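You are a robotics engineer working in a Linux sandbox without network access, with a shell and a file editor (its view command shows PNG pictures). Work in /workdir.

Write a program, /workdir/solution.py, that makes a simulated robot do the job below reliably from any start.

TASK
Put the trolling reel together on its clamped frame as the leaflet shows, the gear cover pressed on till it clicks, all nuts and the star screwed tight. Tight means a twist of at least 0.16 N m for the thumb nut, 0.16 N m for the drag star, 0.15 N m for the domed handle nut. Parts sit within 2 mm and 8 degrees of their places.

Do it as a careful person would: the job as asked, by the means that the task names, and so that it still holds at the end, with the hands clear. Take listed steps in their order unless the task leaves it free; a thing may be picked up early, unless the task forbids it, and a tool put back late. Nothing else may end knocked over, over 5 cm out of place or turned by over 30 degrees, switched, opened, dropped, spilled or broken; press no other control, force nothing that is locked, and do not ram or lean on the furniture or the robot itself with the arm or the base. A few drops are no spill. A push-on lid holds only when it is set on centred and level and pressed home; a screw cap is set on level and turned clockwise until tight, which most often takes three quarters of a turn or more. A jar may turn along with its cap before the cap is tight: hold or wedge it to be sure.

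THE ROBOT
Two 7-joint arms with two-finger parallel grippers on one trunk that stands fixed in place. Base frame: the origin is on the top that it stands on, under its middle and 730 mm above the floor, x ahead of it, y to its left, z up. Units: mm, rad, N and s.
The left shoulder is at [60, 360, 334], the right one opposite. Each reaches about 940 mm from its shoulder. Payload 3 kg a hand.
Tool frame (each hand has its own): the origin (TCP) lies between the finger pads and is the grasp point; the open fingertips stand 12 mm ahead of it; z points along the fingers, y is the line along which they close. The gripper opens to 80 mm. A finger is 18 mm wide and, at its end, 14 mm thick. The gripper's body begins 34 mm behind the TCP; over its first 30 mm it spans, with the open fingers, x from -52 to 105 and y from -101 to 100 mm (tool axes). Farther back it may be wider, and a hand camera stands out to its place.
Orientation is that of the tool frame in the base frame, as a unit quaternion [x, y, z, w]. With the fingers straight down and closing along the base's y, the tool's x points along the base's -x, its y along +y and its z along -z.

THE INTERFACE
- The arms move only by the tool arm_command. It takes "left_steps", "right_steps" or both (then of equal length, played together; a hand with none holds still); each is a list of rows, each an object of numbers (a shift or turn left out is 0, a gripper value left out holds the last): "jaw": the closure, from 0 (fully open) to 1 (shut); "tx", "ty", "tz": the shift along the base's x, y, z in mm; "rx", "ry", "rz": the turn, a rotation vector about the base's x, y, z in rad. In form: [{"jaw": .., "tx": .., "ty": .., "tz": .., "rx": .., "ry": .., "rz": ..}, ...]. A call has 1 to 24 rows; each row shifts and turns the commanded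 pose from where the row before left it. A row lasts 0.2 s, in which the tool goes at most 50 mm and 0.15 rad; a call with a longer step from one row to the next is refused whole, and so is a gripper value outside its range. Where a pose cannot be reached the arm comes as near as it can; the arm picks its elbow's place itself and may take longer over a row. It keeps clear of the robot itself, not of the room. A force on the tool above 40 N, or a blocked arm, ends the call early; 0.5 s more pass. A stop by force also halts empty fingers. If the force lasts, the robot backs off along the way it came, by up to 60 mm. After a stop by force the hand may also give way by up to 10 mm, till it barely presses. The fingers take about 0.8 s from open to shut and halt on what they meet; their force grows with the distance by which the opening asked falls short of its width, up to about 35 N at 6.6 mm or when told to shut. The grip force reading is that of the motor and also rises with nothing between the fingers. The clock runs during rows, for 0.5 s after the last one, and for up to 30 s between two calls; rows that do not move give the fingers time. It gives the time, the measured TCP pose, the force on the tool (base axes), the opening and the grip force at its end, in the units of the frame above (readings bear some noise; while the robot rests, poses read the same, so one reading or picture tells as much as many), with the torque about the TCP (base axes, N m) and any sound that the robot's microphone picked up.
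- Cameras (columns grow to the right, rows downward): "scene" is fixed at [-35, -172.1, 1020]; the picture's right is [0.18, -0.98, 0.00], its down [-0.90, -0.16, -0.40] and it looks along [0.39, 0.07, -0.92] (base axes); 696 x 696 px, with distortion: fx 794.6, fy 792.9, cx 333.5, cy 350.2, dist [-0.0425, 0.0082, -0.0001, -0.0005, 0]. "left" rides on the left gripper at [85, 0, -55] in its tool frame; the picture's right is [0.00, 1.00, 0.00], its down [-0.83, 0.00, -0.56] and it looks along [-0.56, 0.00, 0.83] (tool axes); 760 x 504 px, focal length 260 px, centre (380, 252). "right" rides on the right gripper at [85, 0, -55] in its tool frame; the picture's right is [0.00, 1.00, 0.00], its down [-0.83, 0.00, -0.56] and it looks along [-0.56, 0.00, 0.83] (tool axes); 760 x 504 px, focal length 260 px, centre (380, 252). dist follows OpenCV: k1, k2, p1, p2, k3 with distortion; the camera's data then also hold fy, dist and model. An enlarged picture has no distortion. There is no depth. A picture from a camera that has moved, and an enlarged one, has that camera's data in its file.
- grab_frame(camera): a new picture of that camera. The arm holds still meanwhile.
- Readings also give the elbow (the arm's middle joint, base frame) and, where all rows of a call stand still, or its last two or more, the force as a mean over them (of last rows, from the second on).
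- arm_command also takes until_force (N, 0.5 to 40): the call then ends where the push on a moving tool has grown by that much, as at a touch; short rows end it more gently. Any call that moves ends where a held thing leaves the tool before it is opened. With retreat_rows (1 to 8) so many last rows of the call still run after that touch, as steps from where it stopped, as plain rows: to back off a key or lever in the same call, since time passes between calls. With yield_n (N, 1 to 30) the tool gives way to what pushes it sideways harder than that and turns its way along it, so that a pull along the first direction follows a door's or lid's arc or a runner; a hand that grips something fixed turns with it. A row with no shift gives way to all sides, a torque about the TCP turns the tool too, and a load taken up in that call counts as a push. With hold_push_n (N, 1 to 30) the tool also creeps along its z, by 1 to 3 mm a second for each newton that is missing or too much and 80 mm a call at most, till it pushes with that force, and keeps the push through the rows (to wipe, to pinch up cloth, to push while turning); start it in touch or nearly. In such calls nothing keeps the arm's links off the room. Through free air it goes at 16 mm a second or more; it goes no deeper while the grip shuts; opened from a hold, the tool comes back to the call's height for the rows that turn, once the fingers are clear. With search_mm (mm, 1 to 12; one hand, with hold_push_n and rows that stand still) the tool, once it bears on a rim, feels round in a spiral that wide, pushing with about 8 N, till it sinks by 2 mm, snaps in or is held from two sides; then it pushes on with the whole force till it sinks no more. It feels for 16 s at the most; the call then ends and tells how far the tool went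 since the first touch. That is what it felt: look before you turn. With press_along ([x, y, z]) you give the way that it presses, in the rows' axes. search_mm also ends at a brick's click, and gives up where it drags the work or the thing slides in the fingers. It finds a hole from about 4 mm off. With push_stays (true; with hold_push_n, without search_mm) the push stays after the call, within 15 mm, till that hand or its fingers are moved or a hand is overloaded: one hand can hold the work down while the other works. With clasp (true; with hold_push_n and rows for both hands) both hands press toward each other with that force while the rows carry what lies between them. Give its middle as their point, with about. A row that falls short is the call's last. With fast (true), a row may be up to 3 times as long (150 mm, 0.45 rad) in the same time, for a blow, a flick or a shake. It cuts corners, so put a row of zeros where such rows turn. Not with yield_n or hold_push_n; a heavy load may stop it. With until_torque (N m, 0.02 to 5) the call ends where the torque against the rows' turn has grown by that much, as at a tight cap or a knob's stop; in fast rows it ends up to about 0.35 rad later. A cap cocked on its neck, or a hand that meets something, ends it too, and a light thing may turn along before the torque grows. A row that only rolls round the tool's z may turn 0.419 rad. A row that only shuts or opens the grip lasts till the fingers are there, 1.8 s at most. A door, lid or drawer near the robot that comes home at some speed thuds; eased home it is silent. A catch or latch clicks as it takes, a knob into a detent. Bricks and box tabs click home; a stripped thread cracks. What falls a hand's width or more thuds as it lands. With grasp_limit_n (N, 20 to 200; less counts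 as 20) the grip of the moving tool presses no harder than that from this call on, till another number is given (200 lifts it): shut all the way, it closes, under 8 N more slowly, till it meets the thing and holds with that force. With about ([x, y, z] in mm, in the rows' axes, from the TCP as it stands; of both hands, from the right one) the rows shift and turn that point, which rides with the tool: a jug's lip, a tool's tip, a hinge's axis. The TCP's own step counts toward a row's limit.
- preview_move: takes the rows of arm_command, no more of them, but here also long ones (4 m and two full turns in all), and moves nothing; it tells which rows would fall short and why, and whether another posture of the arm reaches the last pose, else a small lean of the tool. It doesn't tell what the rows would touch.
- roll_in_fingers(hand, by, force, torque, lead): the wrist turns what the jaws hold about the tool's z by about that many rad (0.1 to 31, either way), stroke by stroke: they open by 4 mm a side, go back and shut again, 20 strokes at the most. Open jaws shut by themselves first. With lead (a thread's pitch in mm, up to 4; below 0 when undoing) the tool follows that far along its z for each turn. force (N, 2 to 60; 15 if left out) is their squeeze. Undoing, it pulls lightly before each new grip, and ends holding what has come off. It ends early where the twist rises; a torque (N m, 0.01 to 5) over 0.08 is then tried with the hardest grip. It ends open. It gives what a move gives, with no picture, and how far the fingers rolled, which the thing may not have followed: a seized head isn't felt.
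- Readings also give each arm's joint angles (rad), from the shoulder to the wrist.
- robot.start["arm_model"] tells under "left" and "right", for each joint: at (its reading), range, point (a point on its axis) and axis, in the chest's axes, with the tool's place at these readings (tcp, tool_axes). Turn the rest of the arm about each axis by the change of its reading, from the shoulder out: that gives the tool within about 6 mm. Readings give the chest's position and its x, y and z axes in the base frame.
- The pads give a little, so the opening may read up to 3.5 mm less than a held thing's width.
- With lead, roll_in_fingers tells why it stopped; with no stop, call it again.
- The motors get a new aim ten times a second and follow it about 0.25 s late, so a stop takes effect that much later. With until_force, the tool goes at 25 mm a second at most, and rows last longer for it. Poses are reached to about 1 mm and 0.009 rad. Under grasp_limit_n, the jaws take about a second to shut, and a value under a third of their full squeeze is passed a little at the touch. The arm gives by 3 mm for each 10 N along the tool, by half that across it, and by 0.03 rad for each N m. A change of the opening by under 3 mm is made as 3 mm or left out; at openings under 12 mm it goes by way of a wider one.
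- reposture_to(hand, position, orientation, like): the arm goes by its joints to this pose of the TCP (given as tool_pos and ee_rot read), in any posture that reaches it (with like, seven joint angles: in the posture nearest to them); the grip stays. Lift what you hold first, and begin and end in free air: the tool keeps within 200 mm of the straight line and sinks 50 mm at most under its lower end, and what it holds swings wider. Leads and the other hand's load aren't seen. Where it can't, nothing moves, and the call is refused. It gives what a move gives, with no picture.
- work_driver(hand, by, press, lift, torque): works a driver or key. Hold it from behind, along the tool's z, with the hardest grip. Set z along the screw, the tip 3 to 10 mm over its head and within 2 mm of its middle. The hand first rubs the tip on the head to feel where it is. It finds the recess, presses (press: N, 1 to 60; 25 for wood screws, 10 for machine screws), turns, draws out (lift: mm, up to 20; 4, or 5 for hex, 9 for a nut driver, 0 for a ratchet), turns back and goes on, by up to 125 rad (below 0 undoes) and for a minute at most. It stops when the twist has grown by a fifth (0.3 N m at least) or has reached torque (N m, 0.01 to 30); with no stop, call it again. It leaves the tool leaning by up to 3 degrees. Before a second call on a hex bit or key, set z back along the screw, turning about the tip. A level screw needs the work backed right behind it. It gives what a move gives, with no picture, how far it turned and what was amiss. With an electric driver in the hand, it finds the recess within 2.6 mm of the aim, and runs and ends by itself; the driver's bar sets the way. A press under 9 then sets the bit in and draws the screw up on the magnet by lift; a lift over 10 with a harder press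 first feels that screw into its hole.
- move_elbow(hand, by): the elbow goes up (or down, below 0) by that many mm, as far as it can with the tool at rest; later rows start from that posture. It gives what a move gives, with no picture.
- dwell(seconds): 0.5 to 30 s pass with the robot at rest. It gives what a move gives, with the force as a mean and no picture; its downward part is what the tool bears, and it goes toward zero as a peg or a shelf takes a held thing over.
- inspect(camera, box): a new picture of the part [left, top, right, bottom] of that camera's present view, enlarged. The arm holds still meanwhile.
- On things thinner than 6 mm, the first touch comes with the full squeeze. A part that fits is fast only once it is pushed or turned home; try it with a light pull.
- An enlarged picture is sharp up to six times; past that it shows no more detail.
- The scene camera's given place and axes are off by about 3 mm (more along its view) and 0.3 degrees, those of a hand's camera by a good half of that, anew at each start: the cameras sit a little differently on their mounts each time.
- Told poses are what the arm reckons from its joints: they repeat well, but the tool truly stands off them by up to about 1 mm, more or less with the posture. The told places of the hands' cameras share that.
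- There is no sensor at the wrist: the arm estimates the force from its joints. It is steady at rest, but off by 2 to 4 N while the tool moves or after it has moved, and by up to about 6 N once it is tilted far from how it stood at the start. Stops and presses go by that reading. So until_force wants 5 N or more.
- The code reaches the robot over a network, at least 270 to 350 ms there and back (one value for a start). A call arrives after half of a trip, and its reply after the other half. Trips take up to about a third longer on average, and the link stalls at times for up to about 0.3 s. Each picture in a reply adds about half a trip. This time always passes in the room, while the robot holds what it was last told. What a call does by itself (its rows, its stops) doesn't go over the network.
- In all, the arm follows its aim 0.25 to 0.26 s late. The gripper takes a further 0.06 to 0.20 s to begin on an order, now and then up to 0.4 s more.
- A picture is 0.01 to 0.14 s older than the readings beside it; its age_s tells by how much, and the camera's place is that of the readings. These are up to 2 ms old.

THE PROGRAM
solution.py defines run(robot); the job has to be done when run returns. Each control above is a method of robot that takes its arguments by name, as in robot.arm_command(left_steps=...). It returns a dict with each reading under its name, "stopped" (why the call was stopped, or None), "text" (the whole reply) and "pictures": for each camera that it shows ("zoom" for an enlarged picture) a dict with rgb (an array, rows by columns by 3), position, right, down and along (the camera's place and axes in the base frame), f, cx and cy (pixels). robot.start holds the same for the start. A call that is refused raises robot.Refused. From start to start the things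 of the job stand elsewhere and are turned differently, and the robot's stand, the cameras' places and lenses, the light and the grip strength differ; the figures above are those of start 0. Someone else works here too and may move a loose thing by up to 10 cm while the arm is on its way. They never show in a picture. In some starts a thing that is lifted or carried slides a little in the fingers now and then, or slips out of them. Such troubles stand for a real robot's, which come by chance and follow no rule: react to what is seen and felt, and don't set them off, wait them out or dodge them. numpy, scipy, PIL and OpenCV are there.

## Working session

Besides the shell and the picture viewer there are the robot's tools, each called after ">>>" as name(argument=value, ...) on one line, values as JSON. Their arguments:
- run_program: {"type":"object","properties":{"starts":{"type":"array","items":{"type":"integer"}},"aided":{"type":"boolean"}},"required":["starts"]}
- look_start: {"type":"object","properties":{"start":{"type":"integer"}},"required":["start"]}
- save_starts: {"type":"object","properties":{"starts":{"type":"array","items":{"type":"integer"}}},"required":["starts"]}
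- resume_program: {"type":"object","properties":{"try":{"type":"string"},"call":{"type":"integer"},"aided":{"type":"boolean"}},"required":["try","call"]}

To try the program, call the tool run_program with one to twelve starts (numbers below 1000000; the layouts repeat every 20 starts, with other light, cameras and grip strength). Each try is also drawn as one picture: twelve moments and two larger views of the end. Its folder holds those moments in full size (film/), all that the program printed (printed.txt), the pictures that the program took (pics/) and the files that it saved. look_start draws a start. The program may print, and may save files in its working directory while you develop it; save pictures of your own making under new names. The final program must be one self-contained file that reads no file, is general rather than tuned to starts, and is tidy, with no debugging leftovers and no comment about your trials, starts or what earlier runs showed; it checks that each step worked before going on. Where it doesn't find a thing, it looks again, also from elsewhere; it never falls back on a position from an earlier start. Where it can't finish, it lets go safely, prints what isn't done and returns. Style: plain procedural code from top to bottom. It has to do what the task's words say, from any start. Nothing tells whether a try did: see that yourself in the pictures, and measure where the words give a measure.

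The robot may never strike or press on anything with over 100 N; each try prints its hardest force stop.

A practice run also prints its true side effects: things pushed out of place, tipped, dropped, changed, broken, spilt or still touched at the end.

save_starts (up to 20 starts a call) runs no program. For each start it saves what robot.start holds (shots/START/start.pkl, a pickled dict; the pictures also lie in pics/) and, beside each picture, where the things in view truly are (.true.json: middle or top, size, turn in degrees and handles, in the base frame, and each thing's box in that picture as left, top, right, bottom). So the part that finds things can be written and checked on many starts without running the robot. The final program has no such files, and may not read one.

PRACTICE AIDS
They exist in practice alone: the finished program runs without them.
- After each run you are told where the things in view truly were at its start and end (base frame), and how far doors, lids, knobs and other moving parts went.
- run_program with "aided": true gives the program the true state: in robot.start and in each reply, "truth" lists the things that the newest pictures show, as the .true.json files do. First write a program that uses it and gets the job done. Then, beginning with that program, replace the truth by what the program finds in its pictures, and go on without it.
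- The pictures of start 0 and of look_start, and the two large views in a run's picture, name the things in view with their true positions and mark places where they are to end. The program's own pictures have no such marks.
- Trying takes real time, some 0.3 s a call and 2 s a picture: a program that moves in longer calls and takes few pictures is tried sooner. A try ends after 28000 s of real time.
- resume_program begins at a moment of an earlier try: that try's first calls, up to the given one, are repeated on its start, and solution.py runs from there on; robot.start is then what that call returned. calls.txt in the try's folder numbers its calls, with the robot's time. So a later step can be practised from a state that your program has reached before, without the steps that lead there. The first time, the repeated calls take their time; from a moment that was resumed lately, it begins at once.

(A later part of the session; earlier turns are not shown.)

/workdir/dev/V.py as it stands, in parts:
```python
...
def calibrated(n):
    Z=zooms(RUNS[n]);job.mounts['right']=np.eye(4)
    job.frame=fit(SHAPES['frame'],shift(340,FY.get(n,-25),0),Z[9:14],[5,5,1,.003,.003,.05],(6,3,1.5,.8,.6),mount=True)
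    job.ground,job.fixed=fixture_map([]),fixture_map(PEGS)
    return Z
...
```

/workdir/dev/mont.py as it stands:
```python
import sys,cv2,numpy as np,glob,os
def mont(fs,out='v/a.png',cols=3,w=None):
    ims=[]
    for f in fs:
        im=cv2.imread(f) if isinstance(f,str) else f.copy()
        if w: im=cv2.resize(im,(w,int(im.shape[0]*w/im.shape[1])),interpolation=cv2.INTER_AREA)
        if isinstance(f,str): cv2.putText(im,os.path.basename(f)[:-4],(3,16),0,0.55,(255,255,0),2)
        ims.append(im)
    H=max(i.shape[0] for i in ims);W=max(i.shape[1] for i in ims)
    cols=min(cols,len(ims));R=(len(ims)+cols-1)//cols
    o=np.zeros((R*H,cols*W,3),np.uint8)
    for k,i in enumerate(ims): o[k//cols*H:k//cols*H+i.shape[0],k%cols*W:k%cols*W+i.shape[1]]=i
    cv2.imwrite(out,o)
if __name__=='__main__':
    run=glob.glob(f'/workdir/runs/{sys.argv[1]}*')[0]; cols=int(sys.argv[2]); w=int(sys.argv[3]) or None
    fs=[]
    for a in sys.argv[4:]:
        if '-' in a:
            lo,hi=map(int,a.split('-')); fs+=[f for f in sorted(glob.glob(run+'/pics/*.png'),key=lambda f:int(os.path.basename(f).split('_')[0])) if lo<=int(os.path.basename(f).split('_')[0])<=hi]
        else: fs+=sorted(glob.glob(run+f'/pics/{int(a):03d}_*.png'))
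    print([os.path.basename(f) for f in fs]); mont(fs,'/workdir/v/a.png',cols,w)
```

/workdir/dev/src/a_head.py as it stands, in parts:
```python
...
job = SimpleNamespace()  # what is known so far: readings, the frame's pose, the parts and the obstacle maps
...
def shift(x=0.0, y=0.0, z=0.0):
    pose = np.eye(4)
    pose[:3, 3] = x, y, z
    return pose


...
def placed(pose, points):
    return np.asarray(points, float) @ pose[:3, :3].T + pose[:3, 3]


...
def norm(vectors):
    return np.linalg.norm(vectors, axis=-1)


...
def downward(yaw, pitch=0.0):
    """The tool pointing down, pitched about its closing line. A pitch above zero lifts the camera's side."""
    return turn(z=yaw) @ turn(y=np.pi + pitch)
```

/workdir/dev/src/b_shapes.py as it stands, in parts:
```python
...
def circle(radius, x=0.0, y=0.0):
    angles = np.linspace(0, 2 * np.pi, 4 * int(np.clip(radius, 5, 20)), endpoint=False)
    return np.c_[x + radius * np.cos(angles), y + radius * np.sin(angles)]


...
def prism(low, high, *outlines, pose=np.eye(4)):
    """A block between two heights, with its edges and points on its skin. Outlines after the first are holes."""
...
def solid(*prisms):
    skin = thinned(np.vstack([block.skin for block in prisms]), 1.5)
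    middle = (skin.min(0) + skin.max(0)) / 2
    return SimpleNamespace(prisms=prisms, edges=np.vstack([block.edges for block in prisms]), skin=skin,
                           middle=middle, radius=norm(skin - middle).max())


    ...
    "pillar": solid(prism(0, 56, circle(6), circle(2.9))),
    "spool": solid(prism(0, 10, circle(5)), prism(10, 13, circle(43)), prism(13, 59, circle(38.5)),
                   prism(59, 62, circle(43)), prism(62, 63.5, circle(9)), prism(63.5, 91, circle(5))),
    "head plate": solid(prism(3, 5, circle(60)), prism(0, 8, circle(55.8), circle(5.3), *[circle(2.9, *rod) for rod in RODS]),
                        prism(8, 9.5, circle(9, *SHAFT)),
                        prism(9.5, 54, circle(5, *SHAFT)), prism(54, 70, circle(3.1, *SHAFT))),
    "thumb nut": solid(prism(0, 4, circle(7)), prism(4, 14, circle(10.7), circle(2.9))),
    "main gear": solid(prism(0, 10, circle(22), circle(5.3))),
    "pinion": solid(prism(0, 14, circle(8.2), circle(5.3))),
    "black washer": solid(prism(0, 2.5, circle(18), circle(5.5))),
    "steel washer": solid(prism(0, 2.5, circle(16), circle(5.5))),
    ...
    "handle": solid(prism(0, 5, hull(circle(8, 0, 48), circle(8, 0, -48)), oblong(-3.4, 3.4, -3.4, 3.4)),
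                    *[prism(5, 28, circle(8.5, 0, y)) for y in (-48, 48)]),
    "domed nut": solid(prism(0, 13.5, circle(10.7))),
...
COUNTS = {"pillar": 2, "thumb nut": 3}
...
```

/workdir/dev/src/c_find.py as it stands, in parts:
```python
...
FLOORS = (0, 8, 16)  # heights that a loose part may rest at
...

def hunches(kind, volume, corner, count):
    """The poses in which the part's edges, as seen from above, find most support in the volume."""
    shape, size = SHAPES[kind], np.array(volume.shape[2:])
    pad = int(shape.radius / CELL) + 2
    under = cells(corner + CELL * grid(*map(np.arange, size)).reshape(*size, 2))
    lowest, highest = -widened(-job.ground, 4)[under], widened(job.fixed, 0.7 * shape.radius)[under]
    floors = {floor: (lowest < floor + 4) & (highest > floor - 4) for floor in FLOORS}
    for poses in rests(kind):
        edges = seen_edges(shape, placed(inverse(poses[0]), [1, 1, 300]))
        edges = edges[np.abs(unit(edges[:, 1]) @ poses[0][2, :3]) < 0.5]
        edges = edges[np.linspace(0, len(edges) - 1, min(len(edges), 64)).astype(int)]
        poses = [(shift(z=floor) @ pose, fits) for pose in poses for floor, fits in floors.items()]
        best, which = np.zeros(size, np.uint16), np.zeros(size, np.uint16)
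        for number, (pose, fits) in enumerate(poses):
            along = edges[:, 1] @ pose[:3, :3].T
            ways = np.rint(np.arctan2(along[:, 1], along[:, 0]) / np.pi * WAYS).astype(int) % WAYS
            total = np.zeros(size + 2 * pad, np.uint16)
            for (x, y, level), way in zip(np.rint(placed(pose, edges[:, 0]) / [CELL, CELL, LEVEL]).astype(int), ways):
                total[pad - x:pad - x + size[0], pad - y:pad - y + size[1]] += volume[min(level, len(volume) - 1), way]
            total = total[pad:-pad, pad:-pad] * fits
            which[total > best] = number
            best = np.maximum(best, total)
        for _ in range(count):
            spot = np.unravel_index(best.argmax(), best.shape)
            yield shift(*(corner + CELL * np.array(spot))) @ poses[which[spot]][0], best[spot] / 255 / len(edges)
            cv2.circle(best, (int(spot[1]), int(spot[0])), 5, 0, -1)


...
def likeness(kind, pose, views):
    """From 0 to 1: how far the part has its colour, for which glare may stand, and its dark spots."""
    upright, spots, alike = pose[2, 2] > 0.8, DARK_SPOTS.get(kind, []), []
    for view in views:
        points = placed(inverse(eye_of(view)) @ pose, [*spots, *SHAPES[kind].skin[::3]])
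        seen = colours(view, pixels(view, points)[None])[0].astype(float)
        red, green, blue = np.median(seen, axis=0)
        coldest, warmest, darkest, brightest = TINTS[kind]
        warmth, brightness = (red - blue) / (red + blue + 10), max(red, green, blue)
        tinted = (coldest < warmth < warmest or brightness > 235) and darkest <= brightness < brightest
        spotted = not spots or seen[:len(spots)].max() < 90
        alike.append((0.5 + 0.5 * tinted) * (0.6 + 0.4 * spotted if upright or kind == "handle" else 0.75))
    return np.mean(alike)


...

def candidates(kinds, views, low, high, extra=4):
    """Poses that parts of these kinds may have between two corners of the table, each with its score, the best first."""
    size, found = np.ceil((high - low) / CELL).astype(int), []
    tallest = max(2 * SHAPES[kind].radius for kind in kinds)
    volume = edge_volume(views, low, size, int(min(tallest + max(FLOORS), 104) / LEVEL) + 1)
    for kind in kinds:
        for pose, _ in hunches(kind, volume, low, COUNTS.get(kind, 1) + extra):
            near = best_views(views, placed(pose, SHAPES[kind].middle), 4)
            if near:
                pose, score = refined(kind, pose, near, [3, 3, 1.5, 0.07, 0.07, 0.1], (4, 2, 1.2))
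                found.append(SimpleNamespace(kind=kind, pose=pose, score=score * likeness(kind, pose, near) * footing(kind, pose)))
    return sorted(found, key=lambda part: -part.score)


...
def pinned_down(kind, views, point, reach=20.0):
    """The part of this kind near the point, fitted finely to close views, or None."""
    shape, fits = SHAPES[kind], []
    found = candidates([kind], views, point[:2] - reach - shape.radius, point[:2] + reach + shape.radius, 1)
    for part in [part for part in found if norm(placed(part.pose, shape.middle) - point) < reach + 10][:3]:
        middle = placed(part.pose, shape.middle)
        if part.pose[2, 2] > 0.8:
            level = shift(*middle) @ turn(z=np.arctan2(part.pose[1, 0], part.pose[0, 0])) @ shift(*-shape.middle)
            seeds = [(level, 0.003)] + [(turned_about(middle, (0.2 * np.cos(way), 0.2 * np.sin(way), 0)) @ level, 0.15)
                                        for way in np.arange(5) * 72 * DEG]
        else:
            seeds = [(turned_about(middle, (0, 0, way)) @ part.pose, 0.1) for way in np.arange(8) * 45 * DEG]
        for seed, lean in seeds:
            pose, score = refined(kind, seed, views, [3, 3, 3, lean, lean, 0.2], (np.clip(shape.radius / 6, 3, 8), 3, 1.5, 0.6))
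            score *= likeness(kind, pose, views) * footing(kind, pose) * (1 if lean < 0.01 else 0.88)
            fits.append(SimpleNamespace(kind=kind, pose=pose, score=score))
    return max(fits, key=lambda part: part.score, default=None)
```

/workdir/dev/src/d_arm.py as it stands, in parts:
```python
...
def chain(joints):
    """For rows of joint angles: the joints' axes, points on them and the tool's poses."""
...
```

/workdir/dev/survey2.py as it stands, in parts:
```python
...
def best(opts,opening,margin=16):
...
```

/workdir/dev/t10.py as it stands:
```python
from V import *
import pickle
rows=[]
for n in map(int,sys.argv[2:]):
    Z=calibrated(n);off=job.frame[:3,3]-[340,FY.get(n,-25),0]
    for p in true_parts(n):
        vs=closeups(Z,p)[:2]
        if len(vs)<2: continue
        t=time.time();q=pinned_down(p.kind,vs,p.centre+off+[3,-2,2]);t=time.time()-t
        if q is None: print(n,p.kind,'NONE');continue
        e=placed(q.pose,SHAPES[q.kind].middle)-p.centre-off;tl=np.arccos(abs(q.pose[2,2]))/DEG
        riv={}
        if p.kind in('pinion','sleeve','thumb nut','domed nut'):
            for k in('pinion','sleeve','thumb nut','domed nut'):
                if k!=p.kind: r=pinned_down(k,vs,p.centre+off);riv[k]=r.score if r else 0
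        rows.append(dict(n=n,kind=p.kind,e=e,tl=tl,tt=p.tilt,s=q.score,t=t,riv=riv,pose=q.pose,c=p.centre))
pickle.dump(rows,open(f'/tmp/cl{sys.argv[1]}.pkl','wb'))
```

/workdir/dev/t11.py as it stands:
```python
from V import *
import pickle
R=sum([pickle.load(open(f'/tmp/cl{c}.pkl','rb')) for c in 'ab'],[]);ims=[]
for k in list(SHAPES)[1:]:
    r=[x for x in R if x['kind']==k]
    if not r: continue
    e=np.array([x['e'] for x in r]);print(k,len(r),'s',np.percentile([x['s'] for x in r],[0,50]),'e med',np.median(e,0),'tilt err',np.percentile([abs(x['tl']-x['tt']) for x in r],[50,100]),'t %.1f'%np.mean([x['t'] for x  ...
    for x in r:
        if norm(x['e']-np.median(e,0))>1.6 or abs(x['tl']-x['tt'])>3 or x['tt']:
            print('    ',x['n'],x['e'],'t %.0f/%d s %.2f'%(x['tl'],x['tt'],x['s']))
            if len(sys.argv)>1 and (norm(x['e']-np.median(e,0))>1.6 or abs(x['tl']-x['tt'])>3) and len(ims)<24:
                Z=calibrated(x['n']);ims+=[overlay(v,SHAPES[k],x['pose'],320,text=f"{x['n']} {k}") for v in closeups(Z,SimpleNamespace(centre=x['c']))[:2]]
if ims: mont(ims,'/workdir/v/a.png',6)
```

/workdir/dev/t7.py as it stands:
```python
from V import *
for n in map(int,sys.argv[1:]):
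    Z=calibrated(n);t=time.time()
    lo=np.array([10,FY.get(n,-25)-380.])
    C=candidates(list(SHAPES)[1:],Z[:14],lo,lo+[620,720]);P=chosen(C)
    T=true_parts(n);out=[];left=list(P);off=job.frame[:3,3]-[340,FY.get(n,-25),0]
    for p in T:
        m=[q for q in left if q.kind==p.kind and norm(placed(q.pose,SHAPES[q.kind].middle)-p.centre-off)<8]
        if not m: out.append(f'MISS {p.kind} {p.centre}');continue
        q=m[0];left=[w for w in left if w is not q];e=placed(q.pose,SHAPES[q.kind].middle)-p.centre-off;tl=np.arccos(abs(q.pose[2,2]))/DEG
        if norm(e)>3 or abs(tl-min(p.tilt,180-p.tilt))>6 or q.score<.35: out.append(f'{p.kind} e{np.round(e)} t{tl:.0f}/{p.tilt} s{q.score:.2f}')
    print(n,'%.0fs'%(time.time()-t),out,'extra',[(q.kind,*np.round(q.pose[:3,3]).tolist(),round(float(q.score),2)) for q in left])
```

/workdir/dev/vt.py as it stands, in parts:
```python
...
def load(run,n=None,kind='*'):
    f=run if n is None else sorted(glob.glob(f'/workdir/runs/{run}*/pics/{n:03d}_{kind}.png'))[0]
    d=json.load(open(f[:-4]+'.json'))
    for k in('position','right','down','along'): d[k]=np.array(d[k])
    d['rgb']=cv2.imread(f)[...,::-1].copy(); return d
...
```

```bash
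cd /workdir/dev; python3 - <<'E'
s=open('src/b_shapes.py').read()
a=s.index('    "spool": solid');b=s.index('    "head plate": solid')
s=s[:a]+'''    "spool": solid(prism(0, 10, circle(5)), prism(10.5, 12, circle(43)), prism(12, 59, circle(38.5)),
                   prism(59, 61, circle(43)), prism(61, 63, circle(9)), prism(63, 91, circle(5))),
'''+s[b:]
s=s.replace("prism(0, 2.5, circle(18), circle(5.5))","prism(0.4, 2.2, circle(18), circle(5.5))").replace("prism(5, 28, circle(8.5, 0, y))","prism(9, 26.5, circle(8.7, 0, y))")
s=s.replace("prism(0, 4, circle(7)), prism(4, 14,","prism(0, 4.2, circle(7)), prism(4.2, 14,")
open('src/b_shapes.py','w').write(s)
s=open('src/c_find.py').read()
s=s.replace("def hunches(kind, volume, corner, count):","def hunches(kind, volume, corner, floors, count):").replace("for floor in FLOORS}","for floor in floors}")
s=s.replace("poses[which[spot]][0], best[spot] / 255 / len(edges)","poses[which[spot]][0]")
s=s.replace("for _ in range(count):\n            spot = np.unravel_index(best.argmax(), best.shape)\n            yield","for _ in range(count):\n            spot = np.unravel_index(best.argmax(), best.shape)\n            if best[spot]:\n                yield")
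s=s.replace('''def candidates(kinds, views, low, high, extra=4):''','''def candidates(kinds, views, low, high, wide):''')
s=s.replace('''        for pose, _ in hunches(kind, volume, low, COUNTS.get(kind, 1) + extra):
''','''        searches = [(FLOORS, COUNTS.get(kind, 1) + 4)] if wide else [([floor], 2) for floor in FLOORS]
        for pose in [pose for floors, count in searches for pose in hunches(kind, volume, low, floors, count)]:
''')
s=s.replace("point[:2] + reach + shape.radius, 1)","point[:2] + reach + shape.radius, False)")
s=s.replace('''    for part in [part for part in found if norm(placed(part.pose, shape.middle) - point) < reach + 10][:3]:
''','''    found = [part for part in found if norm(placed(part.pose, shape.middle) - point) < reach + 10]
    for part in [part for part in found if part.pose[2, 2] > 0.8][:2] + [part for part in found if part.pose[2, 2] <= 0.8][:2]:
''')
s=s.replace("(1 if lean < 0.01 else 0.88)","(1 if lean < 0.01 else 0.97 if shape.radius > 30 else 0.88)")
s=s.replace('if upright or kind == "handle" else 0.75','if upright or kind == "handle" else 0.85')
open('src/c_find.py','w').write(s)
s=open('t7.py').read().replace("lo+[620,720])","lo+[620,720],True)");open('t7.py','w').write(s)
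E
export OMP_NUM_THREADS=1; python3 t10.py a 9 2 11 19 5 10 2>&1 & python3 t10.py b 12 13 16 17 18 6 2>&1; wait; python3 t11.py x
```

```text
foot 8 s [0.65 0.73] e med [-0.12  0.41  0.31] tilt err [0.18 0.49] t 2.4 {}
     11 [ 0.03 -0.29  0.58] t 90/90 s 0.70
pillar 15 s [0.65 0.79] e med [-0.08  0.16 -0.37] tilt err [0.1  0.17] t 1.0 {}
spool 9 s [0.63 0.85] e med [ 0.21  0.07 -0.13] tilt err [0.15 3.94] t 1.4 {}
     19 [ 0.26 -0.27  0.74] t 11/11 s 0.74
     17 [ 1.36  0.94 -0.13] t 12/16 s 0.63
thumb nut 12 s [0.6  0.76] e med [ 0.01  0.36 -0.  ] tilt err [0.03 3.49] t 1.2 {'pinion': 0.27, 'sleeve': 0.38, 'domed nut': 0.36}
     9 [-0.46  1.24 -0.11] t 87/90 s 0.60
main gear 4 s [0.6  0.62] e med [0.38 0.52 1.13] tilt err [0.03 2.35] t 1.7 {}
pinion 5 s [0.54 1.  ] e med [ 0.02 -0.19  0.01] tilt err [0.02 0.05] t 1.4 {'sleeve': 0.36, 'thumb nut': 0.17, 'domed nut': 0.34}
     18 [-0.49 -0.29  1.75] t 0/0 s 0.54
black washer 10 s [0.63 0.65] e med [ 0.02 -0.06 -0.36] tilt err [0.07 0.13] t 0.6 {}
steel washer 7 s [0.6  0.92] e med [-0.16  0.03 -0.36] tilt err [0.03 0.07] t 0.5 {}
sleeve 8 s [0.7  0.93] e med [ 0.27  0.09 -0.27] tilt err [0.14 1.6 ] t 1.0 {'pinion': 0.59, 'thumb nut': 0.24, 'domed nut': 0.38}
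     19 [0.71 0.27 1.31] t 88/90 s 0.70
     16 [ 0.4   0.58 -0.97] t 14/15 s 0.83
cover 6 s [0.78 0.82] e med [ 0.19 -0.15 -0.26] tilt err [0.13 0.61] t 0.9 {}
     5 [ 0.39 -0.18 -0.31] t 10/11 s 0.83
star 7 s [0.61 0.85] e med [ 0.12 -0.04  0.38] tilt err [0.05 0.06] t 0.7 {}
handle 7 s [0.54 0.71] e med [ 0.04  0.26 -0.42] tilt err [0.13 1.74] t 2.4 {}
     2 [-1.93  0.58  0.56] t 85/87 s 0.54
     10 [-0.77  0.26  0.24] t 87/87 s 0.54
     13 [-0.58  0.29  0.32] t 7/7 s 0.61
     18 [ 0.25 -0.44 -0.42] t 10/10 s 0.71
```

View /workdir/v/a.png

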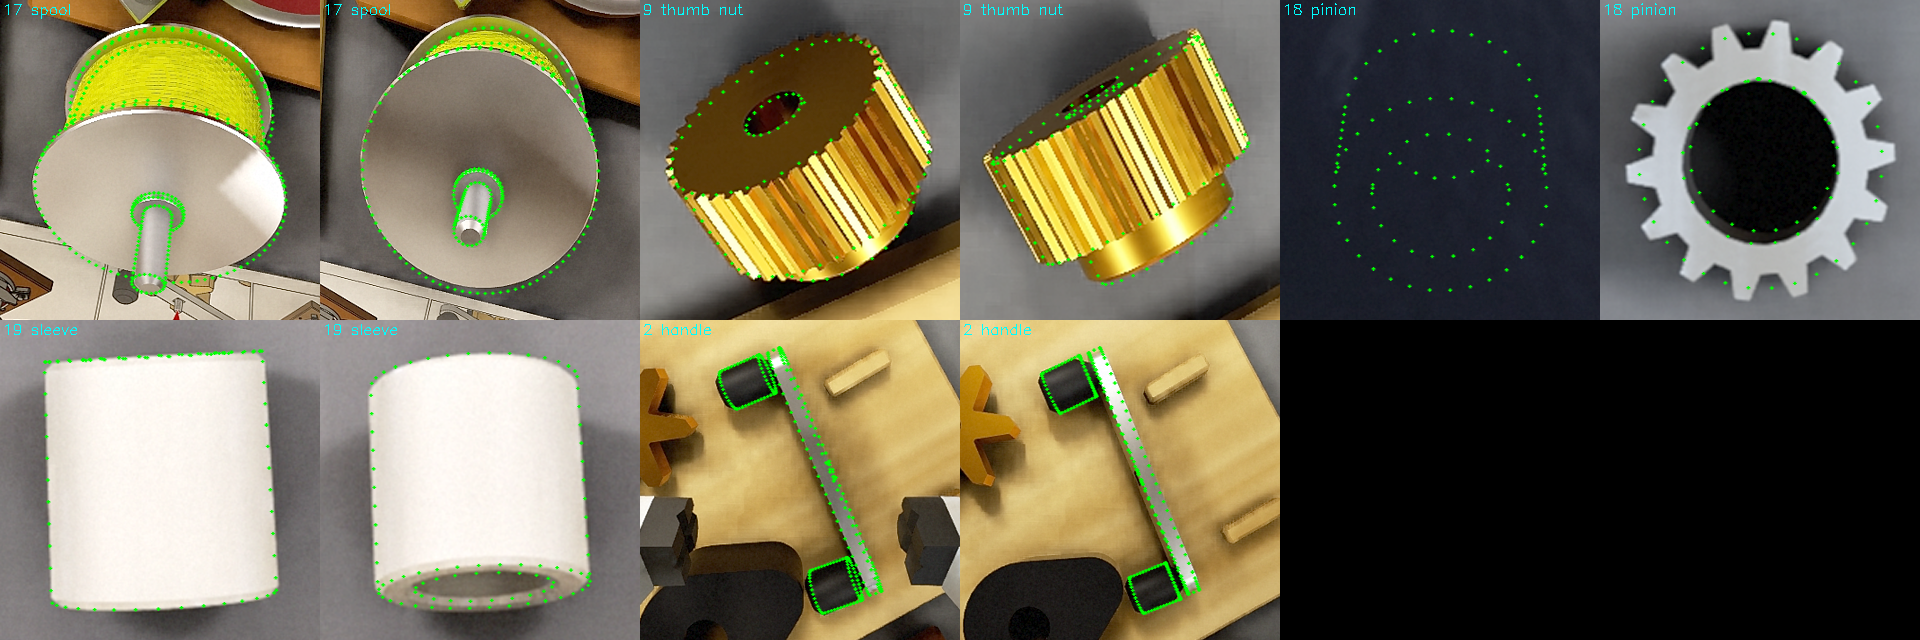

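```bash
cd /workdir/dev; sed -i 's/(0.2 \* np.cos(way), 0.2 \* np.sin(way), 0)/(0.25 * np.cos(way), 0.25 * np.sin(way), 0)/; s/np.arange(5) \* 72 \* DEG/np.arange(6) * 60 * DEG/' src/c_find.py
cat > t14.py <<'E'
from V import *
import pickle
st=pickle.load(open('/workdir/shots/6/start.pkl','rb'));job.arms=st['arm_model'];job.chest=np.array(st['chest position']);job.hand='right'
rng=np.array(job.arms['right']['range']);print(rng.T)
def ik(pose,q):
    for _ in range(60):
        axes,points,reached=chain(q)
        err=np.c_[(pose-reached)[:,:3,3]/300,Rotation.from_matrix(pose[:3,:3]@reached[:,:3,:3].transpose(0,2,1)).as_rotvec()]
        J=np.concatenate([np.cross(axes,reached[:,None,:3,3]-points)/300,axes],2)
        s=np.linalg.solve(J@J.transpose(0,2,1)+1e-3*np.eye(7),J@err[...,None])[...,0]
        q=q+s/np.maximum(1,np.abs(s).max(1,keepdims=True)/.4);q[:,:6]=q[:,:6].clip(rng[:6,0],rng[:6,1])
    return q,norm(err)<.003,points[:,3]
rs=np.random.RandomState(0)
for r,z in((310,113),(266,113),(238,113),(238,180),(200,20),(140,50)):
    q,ok,el=ik(shift(60+r,-360,z)@downward(0),rs.uniform(rng[:,0],rng[:,1],(1500,7)))
    q,el=q[ok],el[ok];m=np.minimum(q-rng[:,0],rng[:,1]-q)[:,:6].min(1)
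    print('r',r,z,len(q))
    seen=set()
    for i in np.argsort(-m):
        key=tuple(np.round((el[i]-[60,-360,334])/170).astype(int))+(round(q[i,4]/1.2),)
        if key not in seen and el[i,2]>250 and q[i,4]>-.1 and len(seen)<4: seen.add(key);print('   ',q[i],'m %.2f'%m[i],np.round(el[i]))
E
python3 t14.py
```

```text
[[-2.86 -1.73 -2.86  0.1  -2.86 -0.58 -3.65]
 [ 2.86  1.73  2.86  3.04  2.86  3.12  2.08]]
r 310 113 911
    [ 1.95  1.43 -1.53  2.87  1.57  1.43 -0.92] m 0.16 [ 20. -38. 375.]
    [ 1.95  1.29 -1.55  2.87  1.51  1.3  -0.91] m 0.16 [ 24. -47. 419.]
    [ 1.96  0.86 -1.62  2.89  1.32  0.9  -0.86] m 0.15 [  46. -109.  543.]
    [-1.15 -0.65  1.46  2.9   1.18  0.71 -0.78] m 0.13 [  60. -158.  591.]
r 266 113 590
    [ 2.2  -0.22 -2.06  2.63  2.68 -0.45 -2.59] m 0.12 [ 182. -405.  633.]
    [-1.19  0.39  1.41  2.69  2.32 -0.54 -2.19] m 0.04 [ 186. -453.  621.]
    [ 2.12  1.4  -1.55  3.01  1.57  1.4  -0.89] m 0.03 [-33. -51. 386.]
    [ 2.12  1.28 -1.58  3.01  1.52  1.28 -0.88] m 0.03 [-28. -59. 426.]
r 238 113 121
    [-1.2   0.2   1.35  2.72  2.66 -0.42 -2.54] m 0.15 [ 164. -405.  640.]
    [ 1.82 -0.35 -1.58  2.78  2.33 -0.5  -2.16] m 0.08 [ 167. -447.  630.]
r 238 180 0
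r 200 20 223
    [ 0.17  0.32  0.05  2.8   2.59 -0.03 -2.36] m 0.24 [ 233. -325.  609.]
    [ 0.65  0.29 -0.24  2.9   2.16  0.08 -1.75] m 0.13 [ 206. -275.  614.]
    [ 1.47  0.45 -0.89  2.99  1.96  0.37 -1.35] m 0.04 [ 142. -183.  596.]
    [ 1.56  0.5  -0.95  3.    1.95  0.43 -1.31] m 0.03 [ 128. -167.  589.]
r 140 50 80
    [ 0.11  0.12  0.13  2.98  2.74 -0.04 -2.5 ] m 0.05 [ 178. -336.  638.]
```

```bash
cd /workdir/dev; wc -l lib0.py lib1.py e*.py | tail -12; cat lib1.py; sed -n 1,200p ../runs/010_start1/solution.py | awk '/^def run/,0'; awk '/^def run/,0' ../runs/014_start1/solution.py
```

```text
   41 lib0.py
   40 lib1.py
   20 e1.py
   25 e2.py
   32 e3.py
   23 e4.py
   25 e5.py
   31 e6.py
   34 e7.py
   19 e8.py
  290 total
def note(r):
    keys=('clock','left_','right_','chest','left joints','right joints')
    return ' | '.join(l for l in r['text'].split('\n') if not l.startswith(keys+('stops so far',))).replace('the commanded pose','~').replace('the force on the tool changed by as much as was asked','UF').split('; ~')[0]
def st(h,tag):
    r=S['r'];p,R=pose(h)
    print(f"{tag}: t{r['clock']} p{p} yaw{np.degrees(np.arctan2(-R[1,0],-R[0,0])):.1f} F{r[h+'_ft_force']} T{r[h+'_torque']} w{r[h+'_grip_width']} g{r[h+'_grip_force']} {note(r)}")
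def jaw(h,w,**k):
    return cmd(h,[dict(jaw=1-w/80)],**k)
def settle(h,p,R,tol=.3):
    for i in range(4):
        p0,R0=pose(h);e=np.array(p)-p0;rv=Rot.from_matrix(R@R0.T).as_rotvec()
        if np.linalg.norm(e[:2])<tol and np.linalg.norm(rv)<.005: break
        cmd(h,rows(e,rv))
def fly(h,p,R,z=200):
    p0,R0=pose(h)
    if p0[2]<z-5: goto(h,[p0[0],p0[1],z])
    goto(h,[p[0],p[1],z],R);goto(h,p,R)
def pick(h,p,yaw,w,z=200):
    R=down(yaw);jaw(h,w);fly(h,[p[0],p[1],p[2]+25],R,z);settle(h,[p[0],p[1],p[2]+25],R);goto(h,p,R,until_force=8)
    jaw(h,0);st(h,'grip');return pose(h)[0]
def push(h,N=12,s=3,n=3):
    k=dict(search_mm=s) if s else {}
    r=cmd(h,[dict(tz=0)]*n,hold_push_n=N,**k);st(h,'push');return r
def put(h,xy,yaw,z0,z1,w,z=200,N=12,rel=True):
    R=down(yaw);fly(h,[xy[0],xy[1],z0+3],R,z);settle(h,[xy[0],xy[1],z0+3],R);st(h,'over')
    r=cmd(h,rows(np.array([0,0,z1-z0-5]),np.zeros(3),10),until_force=8);st(h,'down')
    if pose(h)[0][2]>z1+1.5:
        push(h,N)
    if rel:
        jaw(h,w);cmd(h,rows(np.array([0,0,z-pose(h)[0][2]]),np.zeros(3)))
C=np.array([340,-25.])
RODS=[C+51*np.array([np.cos(a),np.sin(a)]) for a in np.radians([180,80,-80])]
def truth(names):
    r=S['robot'].grab_frame(camera='right')
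    for t in r.get('truth',[]):
        if any(n in t['name'] for n in names) and np.hypot(*(np.array(t['centre'][:2])-C))<70: print('   T',t['name'],t['centre'],t['yaw'],t['tilt'],t['foot_top_z'])
def turn(h,deg,dz=0,step=.4,**k):
    n=int(np.ceil(abs(np.radians(deg))/step));return cmd(h,[dict(rz=np.radians(deg)/n,tz=dz/n)]*n,**k)
def yawof(h):
    R=pose(h)[1];return np.degrees(np.arctan2(-R[1,0],-R[0,0]))
def run(robot):
    init(robot)
    h='right'
    for i in range(22):
        regrip(h,200 if i<16 else 20)
        t0=S['r']['right_torque'][2]
        r=turn(h,-116,-.26,.41);st(h,f'stroke{i} t0 {t0}')
        if i>15: truth(['nut'])
    regrip(h,20);st(h,'regrip')
    for k in range(6):
        turn(h,-2);st(h,'more')
    truth(['nut'])
    regrip(h,200);st(h,'regrip')
    for k in range(8):
        turn(h,-2);st(h,'hard')
    truth(['nut'])
    turn(h,-60);st(h,'hard');truth(['nut'])
def run(robot):
    init(robot)
    h='right';SH=C+[30,0]
    t0=time.time()
    jaw(h,62);turn(h,120);z=147.
    for i in range(12):
        fix(h,[*SH,z],210);jaw(h,0);st(h,'grip')
        r=turn(h,-240,-0.67,until_torque=.5);st(h,'turned %d'%i);truth(['star'])
        if r['stopped']: break
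        z-=.67
        jaw(h,62);turn(h,240)
    for T in (.3,.5):
        r=turn(h,-20,0,step=.05,until_torque=T);st(h,'more %g'%T);truth(['star'])
    jaw(h,62);up(h,215)
    print('real',time.time()-t0)
```

```bash
cd /workdir/dev; tail -c 2600 ../runs/010_start1/printed.txt | cut -c1-220; echo ------; tail -c 1500 ../runs/014_start1/printed.txt | cut -c1-220
```

```text
.  113. ] yaw-57.8 F[0.5, -9.7, 1.6] T[-0.51, -0.17, 0.07] w21.1 g17.8 
   T thumb nut [289.0, -25.0, 101.0] 77.0 0 [94.0, 108.0]
stroke18 t0 0.06: t304.4 p[288.4 -24.4 112.7] yaw-58.0 F[-2.9, -10.1, 2.7] T[-0.22, -0.32, 0.03] w21.1 g18.6 
   T thumb nut [289.0, -25.0, 101.0] -43.0 0 [94.0, 108.0]
stroke19 t0 0.05: t310.8 p[288.  -23.5 111.7] yaw-58.0 F[-4.2, -5.8, 0.9] T[-0.22, -0.2, -0.18] w21.1 g18.9 
   T thumb nut [289.0, -25.0, 101.0] -76.0 0 [94.0, 108.0]
stroke20 t0 -0.05: t317.3 p[288.4 -24.2 114.1] yaw-58.3 F[-4.2, -6.5, 4.3] T[-0.22, -0.18, 0.09] w20.9 g18.3 
   T thumb nut [289.0, -25.0, 101.0] -77.0 0 [94.0, 108.0]
stroke21 t0 0.02: t324.0 p[288.9 -25.6 111. ] yaw-58.2 F[-5.7, -4.4, -0.3] T[-0.32, -0.38, 0.05] w21.1 g18.0 
   T thumb nut [289.0, -25.0, 101.0] -77.0 0 [94.0, 108.0]
regrip: t328.6 p[289.7 -22.2 113.4] yaw58.4 F[-3.3, 1.7, 0.9] T[-0.08, -0.32, 0.01] w20.9 g19.1 
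more: t329.7 p[289.9 -22.1 113.4] yaw56.6 F[0.2, 4.2, -0.9] T[-0.14, -0.3, 0.1] w20.9 g18.8 
more: t330.7 p[289.9 -22.2 113.4] yaw54.5 F[0.0, 0.6, -1.0] T[-0.12, -0.32, 0.31] w20.9 g18.9 
more: t331.7 p[290.  -22.3 113.4] yaw52.6 F[0.9, 0.3, -0.9] T[-0.11, -0.24, 0.26] w21.1 g19.8 
more: t332.7 p[290.1 -22.3 113.4] yaw50.7 F[0.7, -0.1, -0.7] T[-0.19, -0.07, 0.16] w21.1 g19.5 
more: t333.7 p[290.2 -22.3 113.4] yaw48.7 F[0.2, 0.5, -1.0] T[-0.12, 0.02, 0.24] w21.1 g20.1 
more: t334.6 p[290.4 -22.5 113.4] yaw46.8 F[-0.2, 1.0, -1.4] T[-0.17, -0.12, 0.27] w21.1 g20.2 
   T thumb nut [289.0, -25.0, 101.0] -77.0 0 [94.0, 108.0]
regrip: t338.4 p[288.7 -24.6 113.3] yaw57.6 F[-2.5, 1.7, -0.1] T[-0.08, -0.17, -0.04] w20.6 g39.2 
hard: t339.4 p[288.5 -24.8 113.3] yaw55.9 F[-1.7, 2.8, 0.0] T[-0.05, -0.3, 0.09] w20.6 g38.8 
hard: t340.4 p[288.5 -24.8 113.3] yaw54.3 F[-3.9, 1.3, 0.2] T[0.05, -0.06, 0.24] w20.6 g38.9 
hard: t341.4 p[288.6 -24.7 113.3] yaw52.4 F[-4.3, 0.7, 0.4] T[0.05, -0.07, 0.26] w20.6 g38.8 
hard: t342.4 p[288.6 -24.7 113.2] yaw50.2 F[-0.6, 0.0, 0.4] T[0.03, 0.04, 0.24] w20.6 g39.4 
hard: t343.4 p[288.5 -24.8 113.2] yaw48.3 F[-0.3, -0.2, 0.6] T[-0.14, -0.05, 0.49] w20.6 g38.9 
hard: t344.3 p[288.6 -24.7 113.2] yaw46.1 F[-0.5, 0.0, 0.5] T[-0.05, -0.08, 0.55] w20.6 g38.9 
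hard: t345.3 p[288.6 -24.7 113.2] yaw44.2 F[-0.8, 0.7, 0.7] T[-0.2, -0.24, 0.32] w20.6 g38.8 
hard: t346.3 p[288.6 -24.7 113.2] yaw42.2 F[-0.9, -0.5, 0.9] T[-0.17, -0.26, 0.18] w20.9 g38.6 
   T thumb nut [289.0, -25.0, 101.0] -86.0 0 [94.0, 108.0]
hard: t348.1 p[288.6 -24.8 113.2] yaw-17.9 F[-1.2, -0.8, 1.9] T[-0.08, -0.23, 0.31] w20.6 g38.4 
   T thumb nut [289.0, -25.0, 101.0] -88.0 0 [94.0, 108.0]
------
.28, -0.04] w44.4 g37.8 
turned 6: t677.0 p[369.8 -24.6 141.8] yaw-30.3 F[-5.6, 0.2, -1.1] T[0.12, -0.13, 0.14] w44.2 g37.7 
   T drag star [370.0, -25.0, 134.0] 30.0 0 [129.0, 139.0]
grip: t688.0 p[369.7 -24.7 142.5] yaw-150.2 F[-4.8, -0.5, 0.6] T[-0.01, -0.5, 0.01] w44.4 g38.9 
turned 7: t691.0 p[369.6 -24.6 141.4] yaw-30.7 F[-6.6, 0.2, 0.1] T[0.15, -0.41, -0.09] w44.2 g38.3 
   T drag star [370.0, -25.0, 134.0] 149.0 0 [129.0, 139.0]
grip: t700.5 p[369.6 -24.8 141.2] yaw-149.9 F[-1.2, 0.3, -0.3] T[-0.05, -0.45, -0.02] w44.4 g38.5 
turned 8: t703.4 p[369.5 -24.7 140.3] yaw-29.8 F[0.3, 1.0, 0.7] T[-0.07, -0.29, 0.11] w44.2 g38.3 
   T drag star [370.0, -25.0, 133.0] -90.0 0 [128.0, 138.0]
grip: t711.9 p[369.7 -24.6 140.8] yaw-150.1 F[-1.7, -0.2, 0.2] T[0.01, -0.23, -0.01] w44.4 g38.3 
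turned 9: t712.9 p[369.7 -24.6 140.8] yaw-150.3 F[-0.9, 0.2, -0.2] T[0.01, -0.37, 0.42] w44.4 g38.8 stopped in row 2 (right hand): the torque grew by the amount asked
   T drag star [370.0, -25.0, 133.0] -90.0 0 [128.0, 138.0]
more 0.3: t714.4 p[369.7 -24.6 140.8] yaw-150.5 F[-0.5, 0.2, 0.4] T[-0.06, -0.3, 0.28] w44.2 g37.9 stopped in row 2 (right hand): the torque grew by the amount asked
   T drag star [370.0, -25.0, 133.0] -90.0 0 [128.0, 138.0]
more 0.5: t716.0 p[369.7 -24.6 140.9] yaw-150.5 F[-0.5, 1.2, 0.4] T[-0.12, -0.3, 0.22] w44.2 g37.3 stopped in row 2 (right hand): the torque grew by the amount asked
   T drag star [370.0, -25.0, 133.0] -90.0 0 [128.0, 138.0]
real 376.37774872779846
```

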